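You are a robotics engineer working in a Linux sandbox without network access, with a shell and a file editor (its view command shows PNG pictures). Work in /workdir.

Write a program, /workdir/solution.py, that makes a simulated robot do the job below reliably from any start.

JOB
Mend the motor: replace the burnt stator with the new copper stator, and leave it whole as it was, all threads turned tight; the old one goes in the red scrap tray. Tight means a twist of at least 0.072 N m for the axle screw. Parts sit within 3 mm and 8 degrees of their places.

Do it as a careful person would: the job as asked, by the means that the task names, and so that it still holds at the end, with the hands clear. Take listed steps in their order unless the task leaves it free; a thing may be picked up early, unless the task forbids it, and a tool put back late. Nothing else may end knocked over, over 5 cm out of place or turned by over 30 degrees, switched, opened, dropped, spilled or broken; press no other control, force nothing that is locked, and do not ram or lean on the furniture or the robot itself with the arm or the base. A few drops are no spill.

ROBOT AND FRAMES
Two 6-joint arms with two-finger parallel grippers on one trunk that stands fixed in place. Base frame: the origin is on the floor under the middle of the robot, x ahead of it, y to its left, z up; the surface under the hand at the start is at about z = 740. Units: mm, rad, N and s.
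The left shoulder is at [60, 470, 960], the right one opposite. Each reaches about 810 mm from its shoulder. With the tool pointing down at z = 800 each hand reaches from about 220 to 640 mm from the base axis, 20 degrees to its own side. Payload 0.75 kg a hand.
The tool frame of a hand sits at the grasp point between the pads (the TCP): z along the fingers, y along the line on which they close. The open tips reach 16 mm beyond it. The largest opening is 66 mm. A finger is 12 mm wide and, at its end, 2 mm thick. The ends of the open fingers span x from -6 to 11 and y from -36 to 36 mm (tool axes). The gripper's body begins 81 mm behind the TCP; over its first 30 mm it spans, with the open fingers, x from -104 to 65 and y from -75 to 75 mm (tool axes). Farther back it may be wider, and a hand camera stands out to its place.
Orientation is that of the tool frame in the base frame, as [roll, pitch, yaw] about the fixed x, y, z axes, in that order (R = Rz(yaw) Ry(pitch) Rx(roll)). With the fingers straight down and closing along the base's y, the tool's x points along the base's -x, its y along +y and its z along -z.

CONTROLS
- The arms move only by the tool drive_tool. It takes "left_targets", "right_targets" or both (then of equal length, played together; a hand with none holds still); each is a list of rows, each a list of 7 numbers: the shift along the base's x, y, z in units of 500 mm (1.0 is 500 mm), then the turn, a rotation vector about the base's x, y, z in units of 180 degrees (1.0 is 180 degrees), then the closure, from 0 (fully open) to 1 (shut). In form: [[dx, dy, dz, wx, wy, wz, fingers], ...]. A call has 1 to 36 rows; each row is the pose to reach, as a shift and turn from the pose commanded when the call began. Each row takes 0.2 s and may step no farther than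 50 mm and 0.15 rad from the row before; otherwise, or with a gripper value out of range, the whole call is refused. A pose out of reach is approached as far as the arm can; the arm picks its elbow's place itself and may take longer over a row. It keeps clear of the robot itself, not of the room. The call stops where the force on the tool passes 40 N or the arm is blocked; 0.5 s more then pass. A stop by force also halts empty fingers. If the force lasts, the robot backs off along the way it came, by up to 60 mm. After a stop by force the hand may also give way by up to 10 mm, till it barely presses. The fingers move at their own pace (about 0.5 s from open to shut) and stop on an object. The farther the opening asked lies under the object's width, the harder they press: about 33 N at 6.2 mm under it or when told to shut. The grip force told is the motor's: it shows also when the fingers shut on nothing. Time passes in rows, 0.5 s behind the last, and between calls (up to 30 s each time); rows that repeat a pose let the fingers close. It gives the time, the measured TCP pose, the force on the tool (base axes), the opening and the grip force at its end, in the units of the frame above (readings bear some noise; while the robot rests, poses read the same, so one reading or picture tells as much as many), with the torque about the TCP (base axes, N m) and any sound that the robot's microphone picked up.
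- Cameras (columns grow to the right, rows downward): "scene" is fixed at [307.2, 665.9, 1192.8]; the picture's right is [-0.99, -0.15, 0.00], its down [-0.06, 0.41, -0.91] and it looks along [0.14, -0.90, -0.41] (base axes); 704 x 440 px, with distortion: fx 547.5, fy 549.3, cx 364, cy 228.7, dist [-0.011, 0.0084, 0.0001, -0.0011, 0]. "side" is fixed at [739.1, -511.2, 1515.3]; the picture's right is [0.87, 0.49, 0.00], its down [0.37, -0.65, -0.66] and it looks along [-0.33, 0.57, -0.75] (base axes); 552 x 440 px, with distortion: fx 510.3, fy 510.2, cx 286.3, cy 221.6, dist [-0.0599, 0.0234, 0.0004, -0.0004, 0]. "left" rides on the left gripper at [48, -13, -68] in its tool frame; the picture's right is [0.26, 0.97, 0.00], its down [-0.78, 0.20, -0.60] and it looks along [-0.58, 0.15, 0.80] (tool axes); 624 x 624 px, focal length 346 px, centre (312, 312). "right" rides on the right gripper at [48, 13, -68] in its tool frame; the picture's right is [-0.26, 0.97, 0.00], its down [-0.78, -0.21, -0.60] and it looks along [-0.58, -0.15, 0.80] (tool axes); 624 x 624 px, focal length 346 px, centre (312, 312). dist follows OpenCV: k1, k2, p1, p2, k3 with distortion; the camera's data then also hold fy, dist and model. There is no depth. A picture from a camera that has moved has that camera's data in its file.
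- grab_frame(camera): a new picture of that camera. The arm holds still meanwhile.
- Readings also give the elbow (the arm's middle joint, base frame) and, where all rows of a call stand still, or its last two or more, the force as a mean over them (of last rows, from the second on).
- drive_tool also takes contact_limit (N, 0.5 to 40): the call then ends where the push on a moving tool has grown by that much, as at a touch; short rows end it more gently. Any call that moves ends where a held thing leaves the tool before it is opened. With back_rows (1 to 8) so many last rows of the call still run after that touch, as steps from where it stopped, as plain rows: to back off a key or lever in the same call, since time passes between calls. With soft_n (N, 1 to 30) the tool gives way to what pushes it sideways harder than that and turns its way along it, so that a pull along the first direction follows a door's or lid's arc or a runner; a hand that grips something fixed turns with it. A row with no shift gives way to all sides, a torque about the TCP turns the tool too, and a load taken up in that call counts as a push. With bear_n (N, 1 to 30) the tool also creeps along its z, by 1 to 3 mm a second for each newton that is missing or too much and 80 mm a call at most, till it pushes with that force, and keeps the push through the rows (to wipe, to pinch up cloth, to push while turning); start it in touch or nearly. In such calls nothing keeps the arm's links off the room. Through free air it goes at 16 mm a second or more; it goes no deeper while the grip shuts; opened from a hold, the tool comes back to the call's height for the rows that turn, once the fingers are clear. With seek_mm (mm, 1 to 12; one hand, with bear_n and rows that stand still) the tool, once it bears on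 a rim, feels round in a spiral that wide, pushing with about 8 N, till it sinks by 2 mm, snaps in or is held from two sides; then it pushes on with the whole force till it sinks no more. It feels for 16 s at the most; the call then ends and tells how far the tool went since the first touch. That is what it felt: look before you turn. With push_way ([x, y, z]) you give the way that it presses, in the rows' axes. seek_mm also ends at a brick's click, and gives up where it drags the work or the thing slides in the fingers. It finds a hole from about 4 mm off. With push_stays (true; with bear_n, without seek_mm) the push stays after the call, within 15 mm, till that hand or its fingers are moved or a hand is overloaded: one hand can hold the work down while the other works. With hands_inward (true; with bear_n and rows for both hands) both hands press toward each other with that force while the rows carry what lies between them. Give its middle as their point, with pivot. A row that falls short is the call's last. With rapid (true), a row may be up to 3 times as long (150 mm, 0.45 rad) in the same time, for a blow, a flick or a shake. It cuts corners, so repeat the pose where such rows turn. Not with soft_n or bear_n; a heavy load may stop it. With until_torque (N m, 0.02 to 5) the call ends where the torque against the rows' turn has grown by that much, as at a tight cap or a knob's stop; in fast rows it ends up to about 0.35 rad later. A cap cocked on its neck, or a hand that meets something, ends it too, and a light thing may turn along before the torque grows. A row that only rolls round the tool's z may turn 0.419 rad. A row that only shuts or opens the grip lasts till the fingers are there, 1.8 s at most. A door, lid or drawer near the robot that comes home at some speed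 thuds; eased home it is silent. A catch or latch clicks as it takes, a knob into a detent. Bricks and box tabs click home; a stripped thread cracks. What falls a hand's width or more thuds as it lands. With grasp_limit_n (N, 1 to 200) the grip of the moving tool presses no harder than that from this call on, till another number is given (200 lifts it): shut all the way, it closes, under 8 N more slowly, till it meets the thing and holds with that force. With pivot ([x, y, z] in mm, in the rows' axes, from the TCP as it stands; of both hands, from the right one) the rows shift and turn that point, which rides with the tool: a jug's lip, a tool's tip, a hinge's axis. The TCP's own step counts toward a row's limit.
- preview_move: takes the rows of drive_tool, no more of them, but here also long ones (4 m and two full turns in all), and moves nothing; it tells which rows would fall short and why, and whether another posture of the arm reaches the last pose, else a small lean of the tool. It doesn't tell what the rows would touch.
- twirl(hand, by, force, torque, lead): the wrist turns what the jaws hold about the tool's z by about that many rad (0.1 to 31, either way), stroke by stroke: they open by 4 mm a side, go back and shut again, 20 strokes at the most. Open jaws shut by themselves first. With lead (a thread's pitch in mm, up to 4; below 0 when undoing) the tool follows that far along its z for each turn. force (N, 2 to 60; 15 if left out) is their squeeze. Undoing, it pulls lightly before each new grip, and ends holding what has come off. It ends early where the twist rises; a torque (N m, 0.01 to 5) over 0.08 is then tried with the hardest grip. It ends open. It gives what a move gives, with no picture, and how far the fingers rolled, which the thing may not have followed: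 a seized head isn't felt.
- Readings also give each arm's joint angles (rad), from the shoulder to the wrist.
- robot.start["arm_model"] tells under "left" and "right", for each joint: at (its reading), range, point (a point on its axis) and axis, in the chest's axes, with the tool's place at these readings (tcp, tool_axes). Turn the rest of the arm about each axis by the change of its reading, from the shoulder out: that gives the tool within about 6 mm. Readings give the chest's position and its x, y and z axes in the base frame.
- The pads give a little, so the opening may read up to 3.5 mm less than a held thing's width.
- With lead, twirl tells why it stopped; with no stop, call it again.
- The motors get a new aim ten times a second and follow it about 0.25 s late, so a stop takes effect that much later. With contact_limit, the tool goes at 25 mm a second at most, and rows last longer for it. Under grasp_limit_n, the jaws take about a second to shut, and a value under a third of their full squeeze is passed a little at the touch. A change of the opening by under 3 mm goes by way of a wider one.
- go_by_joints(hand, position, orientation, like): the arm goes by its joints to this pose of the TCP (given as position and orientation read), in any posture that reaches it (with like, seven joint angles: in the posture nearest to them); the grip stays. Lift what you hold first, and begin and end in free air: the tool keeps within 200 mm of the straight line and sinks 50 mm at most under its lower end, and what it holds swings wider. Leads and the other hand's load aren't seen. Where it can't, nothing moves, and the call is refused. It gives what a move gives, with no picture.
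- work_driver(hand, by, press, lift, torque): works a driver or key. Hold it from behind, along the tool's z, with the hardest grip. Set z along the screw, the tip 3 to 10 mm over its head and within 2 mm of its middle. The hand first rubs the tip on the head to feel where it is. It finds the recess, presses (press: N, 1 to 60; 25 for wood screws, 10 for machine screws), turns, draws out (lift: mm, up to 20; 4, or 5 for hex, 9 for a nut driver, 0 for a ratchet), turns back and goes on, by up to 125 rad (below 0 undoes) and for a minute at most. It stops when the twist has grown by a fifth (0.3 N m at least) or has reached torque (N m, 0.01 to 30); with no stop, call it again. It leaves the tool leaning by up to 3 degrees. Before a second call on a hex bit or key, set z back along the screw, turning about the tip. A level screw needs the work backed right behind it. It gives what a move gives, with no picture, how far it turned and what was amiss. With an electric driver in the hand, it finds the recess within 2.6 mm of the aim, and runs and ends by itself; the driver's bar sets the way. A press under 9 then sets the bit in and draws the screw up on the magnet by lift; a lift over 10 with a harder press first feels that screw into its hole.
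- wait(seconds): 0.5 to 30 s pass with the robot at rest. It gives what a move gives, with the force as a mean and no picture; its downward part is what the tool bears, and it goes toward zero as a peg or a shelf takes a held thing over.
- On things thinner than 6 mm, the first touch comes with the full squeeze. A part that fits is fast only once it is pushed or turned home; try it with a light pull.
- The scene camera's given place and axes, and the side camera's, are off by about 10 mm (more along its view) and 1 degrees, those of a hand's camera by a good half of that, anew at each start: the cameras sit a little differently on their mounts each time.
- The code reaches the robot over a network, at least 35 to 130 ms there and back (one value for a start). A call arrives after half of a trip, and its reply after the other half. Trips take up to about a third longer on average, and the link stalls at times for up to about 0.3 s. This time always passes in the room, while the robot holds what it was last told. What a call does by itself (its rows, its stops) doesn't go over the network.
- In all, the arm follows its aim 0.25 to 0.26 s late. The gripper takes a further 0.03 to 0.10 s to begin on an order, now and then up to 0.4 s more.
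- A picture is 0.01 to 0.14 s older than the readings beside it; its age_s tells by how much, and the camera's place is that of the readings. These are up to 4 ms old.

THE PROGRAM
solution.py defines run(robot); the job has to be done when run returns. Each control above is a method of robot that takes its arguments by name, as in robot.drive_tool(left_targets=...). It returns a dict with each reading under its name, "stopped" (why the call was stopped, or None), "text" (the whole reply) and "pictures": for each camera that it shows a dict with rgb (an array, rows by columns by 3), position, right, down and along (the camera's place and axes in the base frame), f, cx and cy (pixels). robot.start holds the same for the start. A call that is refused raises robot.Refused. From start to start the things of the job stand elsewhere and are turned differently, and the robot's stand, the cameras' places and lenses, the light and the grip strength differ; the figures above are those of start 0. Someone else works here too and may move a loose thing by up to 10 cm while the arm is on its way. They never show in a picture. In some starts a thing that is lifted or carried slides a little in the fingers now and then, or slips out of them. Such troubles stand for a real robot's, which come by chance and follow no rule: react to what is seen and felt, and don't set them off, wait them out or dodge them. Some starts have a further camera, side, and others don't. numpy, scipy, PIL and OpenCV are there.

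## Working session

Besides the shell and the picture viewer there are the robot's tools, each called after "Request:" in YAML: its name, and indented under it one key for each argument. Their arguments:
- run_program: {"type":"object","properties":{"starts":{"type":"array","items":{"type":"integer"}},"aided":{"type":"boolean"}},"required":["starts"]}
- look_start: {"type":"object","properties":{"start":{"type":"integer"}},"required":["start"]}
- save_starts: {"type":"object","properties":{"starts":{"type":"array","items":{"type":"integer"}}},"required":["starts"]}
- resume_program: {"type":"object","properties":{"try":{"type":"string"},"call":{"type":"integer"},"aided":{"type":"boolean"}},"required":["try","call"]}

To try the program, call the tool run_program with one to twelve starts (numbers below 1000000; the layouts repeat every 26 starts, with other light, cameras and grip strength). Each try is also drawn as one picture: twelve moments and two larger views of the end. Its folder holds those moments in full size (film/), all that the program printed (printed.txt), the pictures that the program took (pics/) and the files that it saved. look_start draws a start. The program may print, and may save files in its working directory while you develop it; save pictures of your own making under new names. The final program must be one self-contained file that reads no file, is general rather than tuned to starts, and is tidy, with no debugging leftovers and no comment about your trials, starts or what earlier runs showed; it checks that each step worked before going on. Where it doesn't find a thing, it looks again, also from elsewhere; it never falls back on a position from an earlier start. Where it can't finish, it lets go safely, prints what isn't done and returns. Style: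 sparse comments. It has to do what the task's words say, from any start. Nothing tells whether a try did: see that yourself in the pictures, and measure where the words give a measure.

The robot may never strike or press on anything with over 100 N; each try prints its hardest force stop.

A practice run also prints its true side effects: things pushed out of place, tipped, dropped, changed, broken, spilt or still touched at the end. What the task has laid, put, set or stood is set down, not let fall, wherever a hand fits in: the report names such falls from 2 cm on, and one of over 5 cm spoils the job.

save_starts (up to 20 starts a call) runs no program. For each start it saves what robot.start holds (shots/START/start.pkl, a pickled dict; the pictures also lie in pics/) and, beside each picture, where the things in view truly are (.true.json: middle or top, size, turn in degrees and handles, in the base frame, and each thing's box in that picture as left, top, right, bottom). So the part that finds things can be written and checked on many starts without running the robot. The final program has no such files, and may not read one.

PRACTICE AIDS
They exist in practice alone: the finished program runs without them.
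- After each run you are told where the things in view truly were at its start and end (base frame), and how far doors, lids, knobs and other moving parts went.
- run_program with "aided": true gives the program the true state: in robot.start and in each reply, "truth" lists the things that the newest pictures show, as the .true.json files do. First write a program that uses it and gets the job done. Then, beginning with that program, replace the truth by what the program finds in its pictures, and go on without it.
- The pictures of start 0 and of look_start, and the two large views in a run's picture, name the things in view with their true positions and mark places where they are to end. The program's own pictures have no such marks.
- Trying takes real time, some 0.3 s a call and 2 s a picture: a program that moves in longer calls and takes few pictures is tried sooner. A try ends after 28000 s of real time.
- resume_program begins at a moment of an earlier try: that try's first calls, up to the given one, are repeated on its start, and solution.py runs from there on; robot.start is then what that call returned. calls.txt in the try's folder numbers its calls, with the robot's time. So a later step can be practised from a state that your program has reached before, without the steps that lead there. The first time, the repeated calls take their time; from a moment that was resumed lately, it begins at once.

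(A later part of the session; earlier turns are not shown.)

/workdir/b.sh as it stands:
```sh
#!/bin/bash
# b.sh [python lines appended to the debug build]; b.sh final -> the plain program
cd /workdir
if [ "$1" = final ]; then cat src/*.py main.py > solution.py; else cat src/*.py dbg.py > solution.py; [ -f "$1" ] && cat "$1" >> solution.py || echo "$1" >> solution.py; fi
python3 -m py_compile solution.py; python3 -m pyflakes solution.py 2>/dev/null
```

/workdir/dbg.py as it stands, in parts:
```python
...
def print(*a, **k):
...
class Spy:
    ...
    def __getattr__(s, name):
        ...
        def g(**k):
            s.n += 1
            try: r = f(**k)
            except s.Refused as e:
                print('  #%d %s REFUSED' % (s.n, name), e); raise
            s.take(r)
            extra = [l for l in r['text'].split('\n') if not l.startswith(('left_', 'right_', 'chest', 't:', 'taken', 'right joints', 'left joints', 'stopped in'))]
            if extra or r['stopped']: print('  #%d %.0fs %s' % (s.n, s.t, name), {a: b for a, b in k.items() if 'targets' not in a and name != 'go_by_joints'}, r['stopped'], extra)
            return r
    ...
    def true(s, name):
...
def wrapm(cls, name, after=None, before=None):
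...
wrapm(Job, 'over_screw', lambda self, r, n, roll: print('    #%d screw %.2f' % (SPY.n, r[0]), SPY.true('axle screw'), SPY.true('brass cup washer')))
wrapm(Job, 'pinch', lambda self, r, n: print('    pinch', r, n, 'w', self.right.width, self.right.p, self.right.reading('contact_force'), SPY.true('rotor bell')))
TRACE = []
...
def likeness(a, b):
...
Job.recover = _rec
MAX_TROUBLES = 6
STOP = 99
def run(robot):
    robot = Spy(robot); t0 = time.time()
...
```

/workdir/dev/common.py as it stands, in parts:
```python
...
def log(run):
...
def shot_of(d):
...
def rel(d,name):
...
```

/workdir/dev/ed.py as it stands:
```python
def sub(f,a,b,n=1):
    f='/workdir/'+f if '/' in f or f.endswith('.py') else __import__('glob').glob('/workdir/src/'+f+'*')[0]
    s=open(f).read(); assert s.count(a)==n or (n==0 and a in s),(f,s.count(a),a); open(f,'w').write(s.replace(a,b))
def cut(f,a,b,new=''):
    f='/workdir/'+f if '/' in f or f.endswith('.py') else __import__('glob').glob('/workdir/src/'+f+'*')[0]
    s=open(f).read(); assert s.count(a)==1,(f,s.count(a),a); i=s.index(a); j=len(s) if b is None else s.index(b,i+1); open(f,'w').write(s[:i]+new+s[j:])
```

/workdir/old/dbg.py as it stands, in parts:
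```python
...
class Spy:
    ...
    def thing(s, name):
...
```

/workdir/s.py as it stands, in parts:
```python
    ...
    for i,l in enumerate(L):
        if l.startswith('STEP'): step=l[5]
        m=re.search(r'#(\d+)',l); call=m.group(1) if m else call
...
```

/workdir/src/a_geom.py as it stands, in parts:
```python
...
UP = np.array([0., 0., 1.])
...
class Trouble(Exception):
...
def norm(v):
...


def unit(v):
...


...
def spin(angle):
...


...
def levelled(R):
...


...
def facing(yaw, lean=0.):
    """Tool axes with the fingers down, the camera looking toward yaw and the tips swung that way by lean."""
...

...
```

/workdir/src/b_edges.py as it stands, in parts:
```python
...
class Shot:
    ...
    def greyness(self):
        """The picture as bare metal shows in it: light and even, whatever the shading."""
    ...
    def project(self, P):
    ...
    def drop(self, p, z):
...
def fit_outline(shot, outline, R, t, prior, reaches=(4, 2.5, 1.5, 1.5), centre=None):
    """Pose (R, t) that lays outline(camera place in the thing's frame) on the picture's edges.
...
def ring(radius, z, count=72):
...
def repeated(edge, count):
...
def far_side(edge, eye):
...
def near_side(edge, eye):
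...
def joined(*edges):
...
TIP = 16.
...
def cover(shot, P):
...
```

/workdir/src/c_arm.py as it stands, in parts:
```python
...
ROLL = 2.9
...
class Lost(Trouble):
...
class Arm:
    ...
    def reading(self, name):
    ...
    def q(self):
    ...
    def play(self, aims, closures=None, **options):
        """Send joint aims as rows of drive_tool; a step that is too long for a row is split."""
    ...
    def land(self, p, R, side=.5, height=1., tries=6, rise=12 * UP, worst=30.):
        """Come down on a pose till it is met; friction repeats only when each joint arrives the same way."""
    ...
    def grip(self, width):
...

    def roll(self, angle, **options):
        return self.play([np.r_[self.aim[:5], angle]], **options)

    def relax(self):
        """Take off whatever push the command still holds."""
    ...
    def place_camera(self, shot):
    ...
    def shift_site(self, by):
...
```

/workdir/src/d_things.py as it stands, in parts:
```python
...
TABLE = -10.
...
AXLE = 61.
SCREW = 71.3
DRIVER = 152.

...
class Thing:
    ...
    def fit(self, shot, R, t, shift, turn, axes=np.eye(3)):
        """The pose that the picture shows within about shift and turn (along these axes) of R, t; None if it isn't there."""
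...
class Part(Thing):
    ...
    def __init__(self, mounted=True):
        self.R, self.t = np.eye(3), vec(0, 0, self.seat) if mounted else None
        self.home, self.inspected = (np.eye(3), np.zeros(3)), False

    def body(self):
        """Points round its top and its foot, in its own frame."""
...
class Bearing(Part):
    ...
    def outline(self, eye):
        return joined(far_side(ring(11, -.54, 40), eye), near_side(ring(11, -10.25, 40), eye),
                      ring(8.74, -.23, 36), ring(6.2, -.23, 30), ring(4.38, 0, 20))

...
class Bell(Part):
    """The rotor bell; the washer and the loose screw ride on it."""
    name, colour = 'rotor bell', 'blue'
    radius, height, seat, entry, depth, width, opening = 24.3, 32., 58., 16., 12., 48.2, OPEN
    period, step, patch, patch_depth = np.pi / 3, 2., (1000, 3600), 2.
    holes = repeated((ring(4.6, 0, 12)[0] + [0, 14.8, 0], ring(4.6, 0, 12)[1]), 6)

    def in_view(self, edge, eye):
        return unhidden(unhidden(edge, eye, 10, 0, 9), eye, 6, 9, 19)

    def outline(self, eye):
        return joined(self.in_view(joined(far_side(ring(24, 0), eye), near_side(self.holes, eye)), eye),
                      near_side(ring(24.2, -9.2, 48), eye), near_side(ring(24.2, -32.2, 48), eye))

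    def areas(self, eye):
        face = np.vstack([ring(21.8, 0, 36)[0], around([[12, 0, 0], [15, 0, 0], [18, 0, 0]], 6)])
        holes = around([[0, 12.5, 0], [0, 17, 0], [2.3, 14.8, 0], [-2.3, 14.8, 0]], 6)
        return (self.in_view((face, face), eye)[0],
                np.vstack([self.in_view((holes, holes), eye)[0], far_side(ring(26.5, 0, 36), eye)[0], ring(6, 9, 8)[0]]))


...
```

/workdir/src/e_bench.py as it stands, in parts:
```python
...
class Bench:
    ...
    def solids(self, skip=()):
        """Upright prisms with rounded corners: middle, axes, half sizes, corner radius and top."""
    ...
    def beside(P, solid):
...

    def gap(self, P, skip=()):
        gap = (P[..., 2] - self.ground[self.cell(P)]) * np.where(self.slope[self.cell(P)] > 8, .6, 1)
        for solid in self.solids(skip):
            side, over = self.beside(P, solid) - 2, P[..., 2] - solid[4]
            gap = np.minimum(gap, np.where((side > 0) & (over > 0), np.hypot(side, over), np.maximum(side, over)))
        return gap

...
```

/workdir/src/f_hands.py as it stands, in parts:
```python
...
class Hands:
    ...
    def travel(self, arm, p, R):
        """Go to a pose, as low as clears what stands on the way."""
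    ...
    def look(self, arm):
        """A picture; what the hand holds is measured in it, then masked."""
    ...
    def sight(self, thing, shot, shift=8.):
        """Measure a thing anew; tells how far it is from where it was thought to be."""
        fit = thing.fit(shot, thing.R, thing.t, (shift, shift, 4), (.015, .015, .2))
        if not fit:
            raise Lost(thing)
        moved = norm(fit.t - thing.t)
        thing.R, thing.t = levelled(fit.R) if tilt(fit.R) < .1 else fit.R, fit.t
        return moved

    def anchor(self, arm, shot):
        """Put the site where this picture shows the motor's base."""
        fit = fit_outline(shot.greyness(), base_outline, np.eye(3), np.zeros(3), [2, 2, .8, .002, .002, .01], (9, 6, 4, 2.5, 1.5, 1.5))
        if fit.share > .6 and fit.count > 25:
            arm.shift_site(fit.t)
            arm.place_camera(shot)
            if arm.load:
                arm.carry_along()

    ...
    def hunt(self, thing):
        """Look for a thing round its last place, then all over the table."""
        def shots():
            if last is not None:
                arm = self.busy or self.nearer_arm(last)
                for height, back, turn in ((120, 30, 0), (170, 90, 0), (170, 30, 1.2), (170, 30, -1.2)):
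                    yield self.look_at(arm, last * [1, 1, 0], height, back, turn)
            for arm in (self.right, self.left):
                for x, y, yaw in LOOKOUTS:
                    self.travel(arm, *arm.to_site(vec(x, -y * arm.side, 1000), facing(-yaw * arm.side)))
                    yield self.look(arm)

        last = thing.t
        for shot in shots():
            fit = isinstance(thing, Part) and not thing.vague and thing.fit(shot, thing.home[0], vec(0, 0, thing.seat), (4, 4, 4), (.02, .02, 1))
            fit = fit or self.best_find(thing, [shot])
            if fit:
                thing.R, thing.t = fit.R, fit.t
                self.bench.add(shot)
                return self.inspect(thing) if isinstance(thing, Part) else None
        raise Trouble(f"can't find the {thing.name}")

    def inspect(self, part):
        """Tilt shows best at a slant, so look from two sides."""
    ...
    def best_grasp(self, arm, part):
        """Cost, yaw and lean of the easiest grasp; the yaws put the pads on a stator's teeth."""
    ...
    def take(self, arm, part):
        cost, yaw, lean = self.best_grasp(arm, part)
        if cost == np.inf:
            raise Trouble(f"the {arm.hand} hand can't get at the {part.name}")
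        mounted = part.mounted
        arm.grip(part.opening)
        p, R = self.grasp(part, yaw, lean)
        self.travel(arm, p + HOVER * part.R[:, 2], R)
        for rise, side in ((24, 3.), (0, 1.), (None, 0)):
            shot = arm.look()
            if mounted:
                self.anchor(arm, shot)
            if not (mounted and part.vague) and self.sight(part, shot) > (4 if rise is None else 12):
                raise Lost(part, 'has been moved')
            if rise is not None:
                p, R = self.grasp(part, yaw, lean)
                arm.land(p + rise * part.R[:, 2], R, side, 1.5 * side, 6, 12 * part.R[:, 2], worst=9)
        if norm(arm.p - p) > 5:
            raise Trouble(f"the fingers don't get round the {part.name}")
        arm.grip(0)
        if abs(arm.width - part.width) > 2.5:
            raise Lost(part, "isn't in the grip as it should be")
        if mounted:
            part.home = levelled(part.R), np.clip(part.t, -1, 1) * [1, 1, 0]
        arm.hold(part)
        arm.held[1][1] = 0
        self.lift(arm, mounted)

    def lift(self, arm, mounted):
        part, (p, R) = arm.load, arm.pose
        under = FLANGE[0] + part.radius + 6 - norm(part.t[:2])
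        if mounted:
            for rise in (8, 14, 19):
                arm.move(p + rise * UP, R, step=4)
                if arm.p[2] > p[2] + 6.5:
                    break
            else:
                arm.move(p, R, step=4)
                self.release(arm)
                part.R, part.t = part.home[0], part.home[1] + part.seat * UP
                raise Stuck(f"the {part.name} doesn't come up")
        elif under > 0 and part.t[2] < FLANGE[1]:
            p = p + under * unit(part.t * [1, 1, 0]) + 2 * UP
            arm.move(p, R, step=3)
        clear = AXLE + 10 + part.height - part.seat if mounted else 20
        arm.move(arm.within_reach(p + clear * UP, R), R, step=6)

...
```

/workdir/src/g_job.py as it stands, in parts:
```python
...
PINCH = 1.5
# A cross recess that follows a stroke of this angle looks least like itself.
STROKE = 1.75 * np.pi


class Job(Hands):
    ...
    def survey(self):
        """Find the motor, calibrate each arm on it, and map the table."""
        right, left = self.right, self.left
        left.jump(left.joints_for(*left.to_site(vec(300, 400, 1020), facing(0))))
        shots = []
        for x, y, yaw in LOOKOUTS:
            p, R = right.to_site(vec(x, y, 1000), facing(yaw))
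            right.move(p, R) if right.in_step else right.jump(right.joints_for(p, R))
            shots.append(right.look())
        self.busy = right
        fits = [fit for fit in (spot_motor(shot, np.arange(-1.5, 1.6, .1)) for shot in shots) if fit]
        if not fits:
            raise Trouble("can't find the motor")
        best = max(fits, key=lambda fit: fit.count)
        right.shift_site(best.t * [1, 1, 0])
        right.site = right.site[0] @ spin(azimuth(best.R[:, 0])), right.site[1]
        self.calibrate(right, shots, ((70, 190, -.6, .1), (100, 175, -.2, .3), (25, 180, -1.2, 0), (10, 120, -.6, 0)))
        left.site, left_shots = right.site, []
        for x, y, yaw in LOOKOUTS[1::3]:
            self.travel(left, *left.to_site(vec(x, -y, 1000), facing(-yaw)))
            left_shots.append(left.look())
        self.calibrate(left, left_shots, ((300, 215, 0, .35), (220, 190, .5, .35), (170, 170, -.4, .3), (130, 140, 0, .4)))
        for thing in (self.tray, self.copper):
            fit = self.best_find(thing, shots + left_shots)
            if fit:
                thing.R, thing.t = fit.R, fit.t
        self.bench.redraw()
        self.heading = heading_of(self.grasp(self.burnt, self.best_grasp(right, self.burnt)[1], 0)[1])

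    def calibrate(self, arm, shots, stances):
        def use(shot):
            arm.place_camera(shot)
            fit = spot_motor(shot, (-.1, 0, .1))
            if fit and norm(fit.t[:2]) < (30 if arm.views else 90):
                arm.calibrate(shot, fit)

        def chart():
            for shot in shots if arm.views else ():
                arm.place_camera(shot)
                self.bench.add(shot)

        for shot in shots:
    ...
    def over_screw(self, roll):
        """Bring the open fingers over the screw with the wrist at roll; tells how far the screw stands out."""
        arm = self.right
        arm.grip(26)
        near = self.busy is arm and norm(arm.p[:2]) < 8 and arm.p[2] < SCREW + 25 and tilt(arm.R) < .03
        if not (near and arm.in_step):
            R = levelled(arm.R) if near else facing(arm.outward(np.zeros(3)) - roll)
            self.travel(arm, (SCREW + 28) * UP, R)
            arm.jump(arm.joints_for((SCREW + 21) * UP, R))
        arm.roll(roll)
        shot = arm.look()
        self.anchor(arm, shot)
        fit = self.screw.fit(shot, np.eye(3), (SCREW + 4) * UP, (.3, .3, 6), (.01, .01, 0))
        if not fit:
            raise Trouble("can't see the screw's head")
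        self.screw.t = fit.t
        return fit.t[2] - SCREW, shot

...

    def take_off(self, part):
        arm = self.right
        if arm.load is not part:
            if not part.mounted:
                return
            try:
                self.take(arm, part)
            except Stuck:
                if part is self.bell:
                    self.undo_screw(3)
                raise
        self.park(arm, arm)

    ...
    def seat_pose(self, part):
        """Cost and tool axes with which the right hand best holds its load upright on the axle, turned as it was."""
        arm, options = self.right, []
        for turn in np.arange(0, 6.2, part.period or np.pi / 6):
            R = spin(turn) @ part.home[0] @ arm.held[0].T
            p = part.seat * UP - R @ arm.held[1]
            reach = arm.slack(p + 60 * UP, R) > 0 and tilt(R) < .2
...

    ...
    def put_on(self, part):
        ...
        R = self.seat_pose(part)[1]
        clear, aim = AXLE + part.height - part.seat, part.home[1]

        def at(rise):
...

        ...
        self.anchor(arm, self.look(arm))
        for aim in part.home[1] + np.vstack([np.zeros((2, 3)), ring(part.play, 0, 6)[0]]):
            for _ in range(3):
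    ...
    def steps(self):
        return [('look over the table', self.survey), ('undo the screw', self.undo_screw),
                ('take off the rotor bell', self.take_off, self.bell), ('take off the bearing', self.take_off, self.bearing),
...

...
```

```bash
cd /workdir && cp -r src /workdir/dev/src_037 && python3 - <<'E'
exec(open('/workdir/dev/ed.py').read())
sub('d',"""    holes = repeated((ring(4.6, 0, 12)[0] + [0, 14.8, 0], ring(4.6, 0, 12)[1]), 6)""","""    holes = repeated((ring(4.66, 0, 12)[0] + [0, 15, 0], ring(4.66, 0, 12)[1]), 6)""")
sub('d',"""far_side(ring(24, 0), eye), near_side(self.holes, eye)), eye),
                      near_side(ring(24.2, -9.2, 48), eye), near_side(ring(24.2, -32.2, 48), eye))""","""far_side(ring(24.3, 0), eye), near_side(self.holes, eye)), eye),
                      near_side(ring(24.5, -9.3, 48), eye), near_side(ring(24.5, -32.6, 48), eye))""")
sub('d',"""        return joined(far_side(ring(11, -.54, 40), eye), near_side(ring(11, -10.25, 40), eye),
                      ring(8.74, -.23, 36), ring(6.2, -.23, 30), ring(4.38, 0, 20))""","""        return joined(far_side(ring(11.08, -.54, 40), eye), near_side(ring(11.08, -10.32, 40), eye),
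                      ring(8.8, -.23, 36), ring(6.24, -.23, 30), ring(4.41, 0, 20))""")
E
cat > dev/t14.py <<'E'
exec(open('/workdir/dev/common.py').read())
CL={'rotor bell':(Bell,'rotor bell',16),'bearing':(Bearing,'ball bearing',5.5),'copper stator':(NewStator,'copper stator',8.5)}
ALL={}
for r in ('031_start1','037_start0','037_start2','037_start6','037_start8','032_start12','032_start14','032_start17','032_start25'):
    L=log(r)
    first=next(d for d in L if d['tag']=='take_off rotor bell')
    zb=first['fits'][0][2][2]
    z0=first['site'][1][2]+zb-59.1
    out={}
    for d in L:
        if not d['fits'] or d['tag']=='survey' or d['hand']!='right': continue
        name,R,t=d['fits'][-1]
        if name not in CL or norm(t[:2])>8: continue
        s=shot_of(d); dz=z0-d['site'][1][2]; s.t=s.t-dz*UP; t=t-dz*UP
        part=CL[name][0](); 
        g=part.fit(s,R,t,(7,.4,9) if 0 else (3,3,4),(.008,.008,.05))
        if not g: print('none',r,d['n']); continue
        t=g.t
        if d['load']: cover(s,part.body()*1.05@R.T+t)
        f=fit_outline(s.greyness(), base_outline, np.eye(3), np.zeros(3), [2, 2, .01, .002, .002, .01], (9, 6, 4, 2.5, 1.5, 1.5))
        u=unit((t-s.t)*[1,1,0]); true=rel(d,CL[name][1])+CL[name][2]*UP
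        e=t-f.t-true
        out.setdefault((name,'held' if d['load'] else 'seated '+('near' if s.t[2]-t[2]<75 else 'far')),[]).append([e@u,np.cross(u,e)[2],e[2],f.share,f.count])
    for k,v in sorted(out.items()): ALL.setdefault(k,[]).extend(v)
for k,v in sorted(ALL.items()): print('%-32s'%(k,),len(v),np.mean(v,0),np.std(v,0)[:3])
E
python3 dev/t14.py 2>&1 | tail -20
```

```text
('bearing', 'held')              26 [ 0.11  0.03 -0.33  0.78 83.5 ] [0.37 0.41 0.5 ]
('bearing', 'seated far')        34 [-0.41 -0.15 -0.07  0.79 84.44] [0.35 0.26 0.51]
('bearing', 'seated near')       6 [-0.49 -0.02 -0.03  0.81 78.33] [0.39 0.21 0.87]
('copper stator', 'held')        15 [ 0.16  0.02  0.03  0.82 83.33] [0.43 0.33 0.48]
('copper stator', 'seated far')  5 [-0.08 -0.12 -0.23  0.81 87.  ] [0.42 0.23 0.22]
('rotor bell', 'held')           23 [-0.24  0.08 -0.55  0.8  74.09] [0.45 0.37 0.48]
('rotor bell', 'seated far')     30 [-0.24 -0.09 -0.15  0.83 94.8 ] [0.3  0.18 0.3 ]
('rotor bell', 'seated near')    9 [-0.37 -0.08 -0.06  0.87 83.56] [0.23 0.15 0.23]
```

```bash
cd /workdir && python3 - <<'E'
exec(open('/workdir/dev/ed.py').read())
# arm
sub('c',"""    def roll(self, angle, **options):
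        return self.play([np.r_[self.aim[:5], angle]], **options)

""","""    def roll(self, angle):
        return self.play([np.r_[self.aim[:5], angle]])

    def twist(self, angle):
        \"\"\"Roll the wrist with no push left in the other joints.\"\"\"
        self.heading, easy = np.zeros(6), (self.q + self.sag)[:5]
        return self.play([np.r_[easy, self.aim[5]], np.r_[easy, angle]])

""")
# things
sub('d',"SCREW = 71.3\n","WASHER = 67.\nSCREW = 71.3\n")
sub('d',"self.home, self.inspected = (np.eye(3), np.zeros(3)), False","self.home, self.inspected = np.eye(3), False")
# hands
sub('f',"""        fit = thing.fit(shot, thing.R, thing.t, (shift, shift, 4), (.015, .015, .2))
        if not fit:
            raise Lost(thing)
        moved = norm(fit.t - thing.t)
""","""        fit = thing.fit(shot, thing.R, thing.t, (shift, shift, .5 if thing.vague else 4), (.015, .015, .55))
        if not fit:
            raise Lost(thing)
        moved = norm((fit.t - thing.t)[:2])
""")
sub('f',"[2, 2, .8, .002, .002, .01]","[2, 2, .01, .002, .002, .01]")
sub('f',"thing.fit(shot, thing.home[0], vec","thing.fit(shot, thing.home, vec")
sub('f',"> (4 if rise is None else 12)","> (5 if rise is None else 12)")
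sub('f',"""        if mounted:
            part.home = levelled(part.R), np.clip(part.t, -1, 1) * [1, 1, 0]
""","")
sub('f',"part.R, part.t = part.home[0], part.home[1] + part.seat * UP","part.R, part.t = levelled(part.R), part.seat * UP")
sub('f',"""                return self.inspect(thing) if isinstance(thing, Part) else None
""","""                if thing.vague:
                    thing.t = shot.drop(shot.project(thing.t), self.bench.floor(thing.t) + thing.height)
                elif isinstance(thing, Part):
                    self.inspect(thing)
                return
""")
sub('e',"""    def gap(self, P, skip=()):""","""    def floor(self, place):
        return max([TABLE] + [solid[4] for solid in self.solids(self.parts) if self.beside(place, solid) < 0])

    def gap(self, P, skip=()):""")
# job
sub('g',"""# A cross recess that follows a stroke of this angle looks least like itself.
STROKE = 1.75 * np.pi
""","""# A cross recess that follows a stroke of either angle looks least like itself.
LONG_STROKE, SHORT_STROKE = 1.75 * np.pi, .75 * np.pi
""")
sub('g',"""self.best_grasp(right, self.burnt)[1], 0)[1])
""","""self.best_grasp(right, self.burnt)[1], 0)[1])

    def level(self):
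        \"\"\"The bell, seen from close by, gives the site's exact height.\"\"\"
        arm, bell = self.right, self.bell
        self.travel(arm, (SCREW + 28) * UP, facing(self.heading))
        shot = arm.look()
        for _ in range(2):
            self.sight(bell, shot)
            arm.shift_site((bell.t[2] - bell.seat) * UP)
            arm.place_camera(shot)
            self.anchor(arm, shot)
            bell.t, bell.home = bell.seat * UP, bell.R
""")
cut('g',"""        fit = self.screw.fit(shot, np.eye(3), (SCREW + 4) * UP""","    def take_off(",'''        # It stands in the axle's hole or, failing that, on its rim.
        fit = (self.screw.fit(shot, np.eye(3), (SCREW + 4) * UP, (.3, .3, 6), (.01, .01, 0))
               or self.screw.fit(shot, np.eye(3), (SCREW + 9) * UP, (3, 3, 1), (.01, .01, 0)))
        if not fit:
            raise Trouble("can't see the screw's head")
        self.screw.t = fit.t
        return fit.t[2] - SCREW, shot

    def pinch(self):
        """Shut the fingers on the screw's head, with their tips just over the washer."""
        arm = self.right
        R = levelled(arm.R)
        p = self.screw.t * [1, 1, 0] - PINCH * R[:, 0] + (WASHER + TIP + 1.6) * UP
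        if norm((arm.p - p)[:2]) > 1.2 or abs(arm.p[2] - p[2]) > 1:
            arm.land(p, R, 1.2, 1, 6, 8 * UP)
        if norm((arm.p - p)[:2]) > 2.5 or not -1.3 < arm.p[2] - p[2] < 2:
            return False
        arm.grip(0)
        return 6.5 < arm.width < 10

    def undo_screw(self, strokes=8):
        for _ in range(2 * strokes + 4):
            self.over_screw(ROLL)
            strokes -= self.pinch() and self.right.twist(-ROLL)
            if not strokes:
                return
        raise Trouble("the screw doesn't come out")

    def tighten(self):
        """Run the screw in, then go on in short strokes till its head twice fails to follow the hardest grip."""
        arm, before, stalls, strokes = self.right, None, 0, 7
        for _ in range(24):
            rise, shot = self.over_screw(-ROLL)
            recess = self.screw.recess(shot)
            if before is not None:
                stalls = stalls + 1 if likeness(recess, before) > .87 else 0
            if stalls >= 2 and rise < 3:
                return
            before = None
            if self.pinch():
                whole = arm.twist((LONG_STROKE if strokes > 0 else SHORT_STROKE) - ROLL)
                strokes = strokes - (rise < 7) if whole or rise > 3 else 0
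                before = recess if arm.q[5] > 1.8 - ROLL else None
        raise Trouble("the screw doesn't get tight")

''')
sub('g',"R = spin(turn) @ part.home[0] @ arm.held[0].T","R = spin(turn) @ part.home @ arm.held[0].T")
sub('g',"part.seat, part.home[1]\n","part.seat, np.zeros(3)\n")
sub('g',"for aim in part.home[1] + np.vstack(","for aim in np.vstack(")
sub('g',"""        return [('look over the table', self.survey), ('undo the screw', self.undo_screw),""","""        return [('look over the table', self.survey), ('measure the motor', self.level), ('undo the screw', self.undo_screw),""")
sub('dbg.py',"""            s.n += 1
""","""            s.n += 1
            if s.n > MAX_CALLS: raise RuntimeError('too many calls')
""")
sub('dbg.py',"MAX_TROUBLES = 6\n","MAX_TROUBLES = 6\nMAX_CALLS = 650\n")
sub('dbg.py',"""self.right.reading('contact_force'), SPY.true('rotor bell')))""","""self.right.reading('contact_force'), 'grip', self.right.reading('finger_force'), SPY.true('rotor bell')))
wrapm(Arm, 'twist', lambda self, r, n, a: print('    twist', r, '%.2f of %.2f' % (self.q[5], a), self.p, 'w', self.width, 'F', self.reading('contact_force'), 'T', self.reading('torque')))""")
sub('s.py',"if l.startswith('STEP'): step=l[5]","if l.startswith('STEP'): step=l[5:7].strip()")
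E
./b.sh ""; cat o.sh
```

```text
#!/bin/bash
cat $(ls -d /workdir/runs/* | tail -1)/out.txt | cut -c1-${1:-240}
```

Request:
run_program:
  starts: [0,2,14,25]
  aided: true

```text
start 0: the program ran to its end; ended at 479 s after 321 calls; force stops 0; side effects: none; picture: runs/038_start0/film.png
truly, at the start (base frame, mm): copper stator middle [549.0, -199.0, 759.0], turned 110.0 degrees; ball bearing middle [515.0, -150.0, 798.0], turned -90.0 degrees; rotor bell middle [515.0, -150.0, 792.0], turned -90.0 degrees; brass cup washer middle [515.0, -150.0, 812.0], turned -90.0 degrees; axle screw middle [515.0, -150.0, 811.0], turned -90.0 degrees; burnt stator middle [515.0, -150.0, 784.0], turned -90.0 degrees; scrap top [397.0, 100.0, 744.0], turned -106.0 degrees; yellow screwdriver middle [385.0, -422.0, 824.0], turned -129.0 degrees; screwdriver holder middle [397.0, -406.0, 768.0], turned -129.0 degrees; red scrap tray middle [397.0, 100.0, 756.0], turned -106.0 degrees; stator holder middle [530.0, 65.0, 749.0], turned -90.0 degrees
truly, at the end (base frame, mm): copper stator middle [515.0, -150.0, 784.0], turned -180.0 degrees; ball bearing middle [515.0, -150.0, 798.0], turned -88.0 degrees; rotor bell middle [515.0, -150.0, 792.0], turned -90.0 degrees; brass cup washer middle [515.0, -150.0, 812.0], turned 2.0 degrees; axle screw middle [515.0, -150.0, 811.0], turned 15.0 degrees; burnt stator middle [391.0, 78.0, 752.0], turned -58.0 degrees; scrap top [397.0, 100.0, 744.0], turned -106.0 degrees; yellow screwdriver middle [385.0, -422.0, 824.0], turned -129.0 degrees; screwdriver holder middle [397.0, -406.0, 768.0], turned -129.0 degrees; red scrap tray middle [397.0, 100.0, 756.0], turned -106.0 degrees

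start 2: the program ran to its end; ended at 619 s after 440 calls; force stops 0; side effects: none; picture: runs/038_start2/film.png
truly, at the start (base frame, mm): copper stator middle [527.0, -3.0, 754.0], turned 79.0 degrees; rotor bell middle [465.0, -50.0, 792.0], turned -90.0 degrees; brass cup washer middle [465.0, -50.0, 812.0], turned -90.0 degrees; axle screw middle [465.0, -50.0, 811.0], turned -90.0 degrees; burnt stator middle [465.0, -50.0, 784.0], turned -90.0 degrees; scrap top [350.0, 138.0, 744.0], turned -114.0 degrees; yellow screwdriver middle [415.0, -273.0, 824.0], turned -61.0 degrees; red scrap tray middle [350.0, 138.0, 756.0], turned -114.0 degrees; screwdriver holder middle [405.0, -256.0, 768.0], turned -61.0 degrees; stator holder middle [480.0, 165.0, 749.0], turned -90.0 degrees; motor leaflet middle [730.0, -150.0, 873.0], turned -102.0 degrees
truly, at the end (base frame, mm): copper stator middle [465.0, -50.0, 784.0], turned 60.0 degrees; ball bearing middle [465.0, -50.0, 798.0], turned -73.0 degrees; rotor bell middle [466.0, -50.0, 792.0], turned -91.0 degrees; brass cup washer middle [465.0, -50.0, 812.0], turned -101.0 degrees; axle screw middle [465.0, -50.0, 811.0], turned 110.0 degrees; burnt stator middle [340.0, 113.0, 752.0], turned -90.0 degrees; scrap top [350.0, 138.0, 744.0], turned -114.0 degrees; yellow screwdriver middle [415.0, -273.0, 824.0], turned -61.0 degrees; screwdriver holder middle [405.0, -256.0, 768.0], turned -61.0 degrees; red scrap tray middle [350.0, 138.0, 756.0], turned -114.0 degrees; stator holder middle [480.0, 165.0, 749.0], turned -90.0 degrees

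start 14: the program ran to its end; ended at 494 s after 343 calls; force stops 0; side effects: none; picture: runs/038_start14/film.png
truly, at the start (base frame, mm): copper stator middle [483.0, 187.0, 749.0], turned 150.0 degrees; ball bearing middle [465.0, -100.0, 798.0], turned -90.0 degrees; rotor bell middle [465.0, -100.0, 792.0], turned -90.0 degrees; brass cup washer middle [465.0, -100.0, 812.0], turned -90.0 degrees; axle screw middle [465.0, -100.0, 811.0], turned -90.0 degrees; burnt stator middle [465.0, -100.0, 784.0], turned -90.0 degrees; scrap top [358.0, 172.0, 744.0], turned -95.0 degrees; yellow screwdriver middle [392.0, -376.0, 824.0], turned -82.0 degrees; red scrap tray middle [358.0, 172.0, 756.0], turned -95.0 degrees; screwdriver holder middle [389.0, -356.0, 768.0], turned -82.0 degrees; stator holder middle [480.0, 115.0, 749.0], turned -90.0 degrees; motor leaflet middle [666.0, -51.0, 873.0], turned -94.0 degrees
truly, at the end (base frame, mm): copper stator middle [465.0, -100.0, 784.0], turned 90.0 degrees; ball bearing middle [465.0, -100.0, 798.0], turned -88.0 degrees; rotor bell middle [466.0, -100.0, 792.0], turned -90.0 degrees; brass cup washer middle [465.0, -100.0, 812.0], turned -90.0 degrees; axle screw middle [465.0, -100.0, 811.0], turned 31.0 degrees; burnt stator middle [360.0, 175.0, 752.0], turned -59.0 degrees; scrap top [358.0, 172.0, 744.0], turned -95.0 degrees; yellow screwdriver middle [392.0, -376.0, 824.0], turned -82.0 degrees; screwdriver holder middle [389.0, -356.0, 768.0], turned -82.0 degrees; red scrap tray middle [358.0, 172.0, 756.0], turned -95.0 degrees; stator holder middle [480.0, 115.0, 749.0], turned -90.0 degrees

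start 25: the program ran to its end; ended at 486 s after 340 calls; force stops 0; side effects: none; picture: runs/038_start25/film.png
truly, at the start (base frame, mm): copper stator middle [606.0, -170.0, 749.0], turned 34.0 degrees; rotor bell middle [515.0, -200.0, 792.0], turned -90.0 degrees; brass cup washer middle [515.0, -200.0, 812.0], turned -90.0 degrees; axle screw middle [515.0, -200.0, 811.0], turned -90.0 degrees; scrap top [370.0, -14.0, 744.0], turned -98.0 degrees; yellow screwdriver middle [405.0, -469.0, 824.0], turned -68.0 degrees; red scrap tray middle [370.0, -14.0, 756.0], turned -98.0 degrees; screwdriver holder middle [397.0, -450.0, 768.0], turned -68.0 degrees; stator holder middle [530.0, 15.0, 749.0], turned -90.0 degrees
truly, at the end (base frame, mm): copper stator middle [515.0, -200.0, 784.0], turned -30.0 degrees; ball bearing middle [515.0, -200.0, 798.0], turned -90.0 degrees; rotor bell middle [515.0, -200.0, 792.0], turned -90.0 degrees; brass cup washer middle [514.0, -200.0, 812.0], turned -4.0 degrees; axle screw middle [515.0, -200.0, 811.0], turned 23.0 degrees; scrap top [370.0, -14.0, 744.0], turned -98.0 degrees; yellow screwdriver middle [405.0, -469.0, 824.0], turned -68.0 degrees; screwdriver holder middle [397.0, -450.0, 768.0], turned -68.0 degrees
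```

```bash
cd /workdir; python3 s.py | head -40; for s in 0 2 14 25; do echo "== $s"; sed -n '/STEP 9/,$p' runs/038_start$s/out.txt | grep -E "screw [0-9-]|likeness|twist|pinch" | sed -e 's/TRUE \[[^]]*\] //g' | cut -c1-130 | tail -16; done
```

```text
== 038_start0 0 34 37 92 114 137 162 193 224 251 317 321 land-fail 0 ['DONE call 321, 479 s, real 532 s']
== 038_start2 0 34 37 92 113 137 162 284 315 339 435 440 land-fail 0 ['DONE call 440, 619 s, real 689 s']
   s6 #185 L162 can't see how the copper stator lies in the fingers; trying again
   s6 #187 L164 can't see how the copper stator lies in the fingers; trying again
   s6 #267 L256 the copper stator doesn't go on the axle; trying again
== 038_start14 0 34 37 89 111 133 175 225 251 278 339 343 land-fail 0 ['DONE call 343, 494 s, real 565 s']
== 038_start25 0 34 37 103 126 147 171 220 248 275 336 340 land-fail 1 ['DONE call 340, 486 s, real 553 s']
== 0
    pinch True 6 w 7.6 [-0.18  0.   84.19] [-9.2, -5.1, 0.5] grip 33.0 y-90 t0 (0)
    twist True 2.59 of 2.60 [ 0.02 -0.19 83.79] w 7.6 F [-5.7, -3.7, -6.1] T [0.0, -0.1, 0.02]
    #299 screw 0.71 y-44 t0 (0) y22 t0 (0)
    likeness 0.386
    pinch True 4 w 8.1 [-1.22 -0.5  84.2 ] [-8.5, -5.7, 3.5] grip 33.1 y-90 t0 (0)
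    twist True 2.59 of 2.60 [-0.83 -1.5  83.7 ] w 8.1 F [-2.2, -3.7, -2.2] T [0.19, -0.19, 0.02]
    #307 screw 0.60 y21 t0 (0) y3 t0 (0)
    likeness 0.736
    pinch True 1 w 7.8 [-0.88 -0.64 84.39] [-1.2, -1.5, 1.0] grip 32.7 y-90 t0 (0)
    twist True -0.55 of -0.54 [ 0.87  1.73 86.09] w 7.5 F [-3.2, -2.0, 0.2] T [0.18, -0.34, 0.01]
    #312 screw 0.60 y15 t0 (0) y3 t0 (0)
    likeness 0.934
    pinch True 1 w 7.4 [-0.88 -0.36 85.38] [-2.6, -1.5, -0.7] grip 33.0 y-90 t0 (0)
    twist True -0.56 of -0.54 [ 0.44  0.12 86.07] w 7.3 F [2.7, 2.1, 0.3] T [0.22, -0.12, 0.05]
    #317 screw 0.45 y15 t0 (0) y2 t0 (0)
    likeness 0.962
== 2
    pinch True 3 w 7.6 [-1.67 -0.21 84.17] [-10.7, -11.1, 1.6] grip 33.2 y-91 t0 (0)
    twist True -0.56 of -0.54 [-0.56  0.44 84.72] w 7.2 F [2.6, 3.3, -0.6] T [0.12, -0.19, 0.09]
    #417 screw 0.16 y117 t0 (0) y-101 t0 (0)
    likeness 0.871
    pinch True 2 w 7.9 [-1.6   0.35 83.8 ] [-4.3, -4.2, 3.7] grip 33.1 y-91 t0 (0)
    twist True -0.56 of -0.54 [-0.26  2.38 84.57] w 7.4 F [11.1, 12.0, 2.3] T [0.02, 0.03, 0.01]
    #423 screw -0.20 y117 t0 (0) y-101 t0 (0)
    likeness 0.746
    pinch True 2 w 7.8 [-2.09 -0.22 83.46] [8.1, 9.3, 9.0] grip 33.0 y-91 t0 (0)
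    twist True -0.56 of -0.54 [-0.22  1.51 84.07] w 7.4 F [6.5, 5.4, -3.2] T [0.06, 0.01, 0.1]
    #429 screw -0.06 y110 t0 (0) y-101 t0 (0)
    likeness 0.904
    pinch True 2 w 7.2 [-2.38 -0.02 83.62] [-4.8, -3.8, 3.9] grip 33.8 y-91 t0 (0)
    twist True -0.55 of -0.54 [-0.65  1.03 85.1 ] w 7.4 F [-2.5, -4.0, -5.8] T [0.21, -0.2, 0.11]
    #435 screw -0.06 y110 t0 (0) y-101 t0 (0)
    likeness 0.971
== 14
    pinch True 1 w 7.9 [-0.74 -0.25 84.48] [-3.1, -3.3, -0.1] grip 26.7 y-90 t0 (0)
    twist True 2.59 of 2.60 [-0.45 -0.55 84.07] w 7.9 F [2.5, 2.7, 0.0] T [-0.06, 0.1, 0.01]
    #318 screw -0.14 y-32 t0 (0) y-90 t0 (0)
    likeness 0.657
    pinch True 4 w 7.5 [-0.87 -0.64 84.29] [-3.6, -2.8, 5.7] grip 26.8 y-90 t0 (0)
    twist True 2.58 of 2.60 [-0.37 -1.24 83.98] w 7.4 F [-3.2, -2.9, -3.4] T [0.12, -0.12, 0.05]
    #326 screw -0.95 y33 t0 (0) y-90 t0 (0)
    likeness 0.712
    pinch True 4 w 7.5 [-1.68 -1.12 83.77] [-1.4, -0.4, 3.1] grip 27.0 y-90 t0 (0)
    twist True -0.56 of -0.54 [ 0.15  0.35 84.22] w 7.4 F [1.6, 1.2, -4.8] T [0.23, -0.15, 0.02]
    #334 screw -0.72 y32 t0 (0) y-90 t0 (0)
    likeness 0.976
    pinch True 1 w 7.6 [-2.25 -1.28 84.07] [-2.7, -2.6, 0.7] grip 26.8 y-90 t0 (0)
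    twist True -0.55 of -0.54 [-0.45 -1.2  85.37] w 7.7 F [2.2, 2.4, -0.3] T [0.18, -0.09, -0.03]
    #339 screw -0.69 y31 t0 (0) y-90 t0 (0)
    likeness 0.942
== 25
    pinch True 1 w 7.5 [-2.34 -1.11 83.91] [1.9, 0.1, 0.7] grip 25.8 y-90 t0 (0)
    twist True 2.59 of 2.60 [-0.84 -2.24 83.94] w 7.5 F [5.0, 2.6, 0.1] T [0.12, -0.2, 0.02]
    #317 screw 0.62 y-41 t0 (0) y-4 t0 (0)
    likeness 0.746
    pinch True 5 w 8.0 [-1.46 -1.22 84.59] [6.3, 4.6, 8.0] grip 26.2 y-90 t0 (0)
    twist True 2.58 of 2.60 [-0.67 -1.24 84.  ] w 8.1 F [-1.9, -0.9, -2.1] T [0.09, -0.31, 0.1]
    #326 screw 0.09 y29 t0 (0) y-4 t0 (0)
    likeness 0.865
    pinch True 1 w 7.6 [-1.44 -1.04 84.7 ] [-2.4, -1.4, -0.1] grip 26.0 y-90 t0 (0)
    twist True -0.56 of -0.54 [ 0.37  0.17 84.94] w 7.5 F [9.3, 4.7, 2.9] T [-0.12, 0.14, 0.06]
    #331 screw 0.13 y24 t0 (0) y-4 t0 (0)
    likeness 0.975
    pinch True 1 w 8.1 [-1.88 -1.1  83.68] [-1.3, -1.9, -0.9] grip 26.4 y-90 t0 (0)
    twist True -0.56 of -0.54 [ 0.81  1.85 84.22] w 8.1 F [7.6, 3.5, 0.6] T [0.1, -0.06, 0.03]
    #336 screw 0.38 y23 t0 (0) y-4 t0 (0)
    likeness 0.968
```

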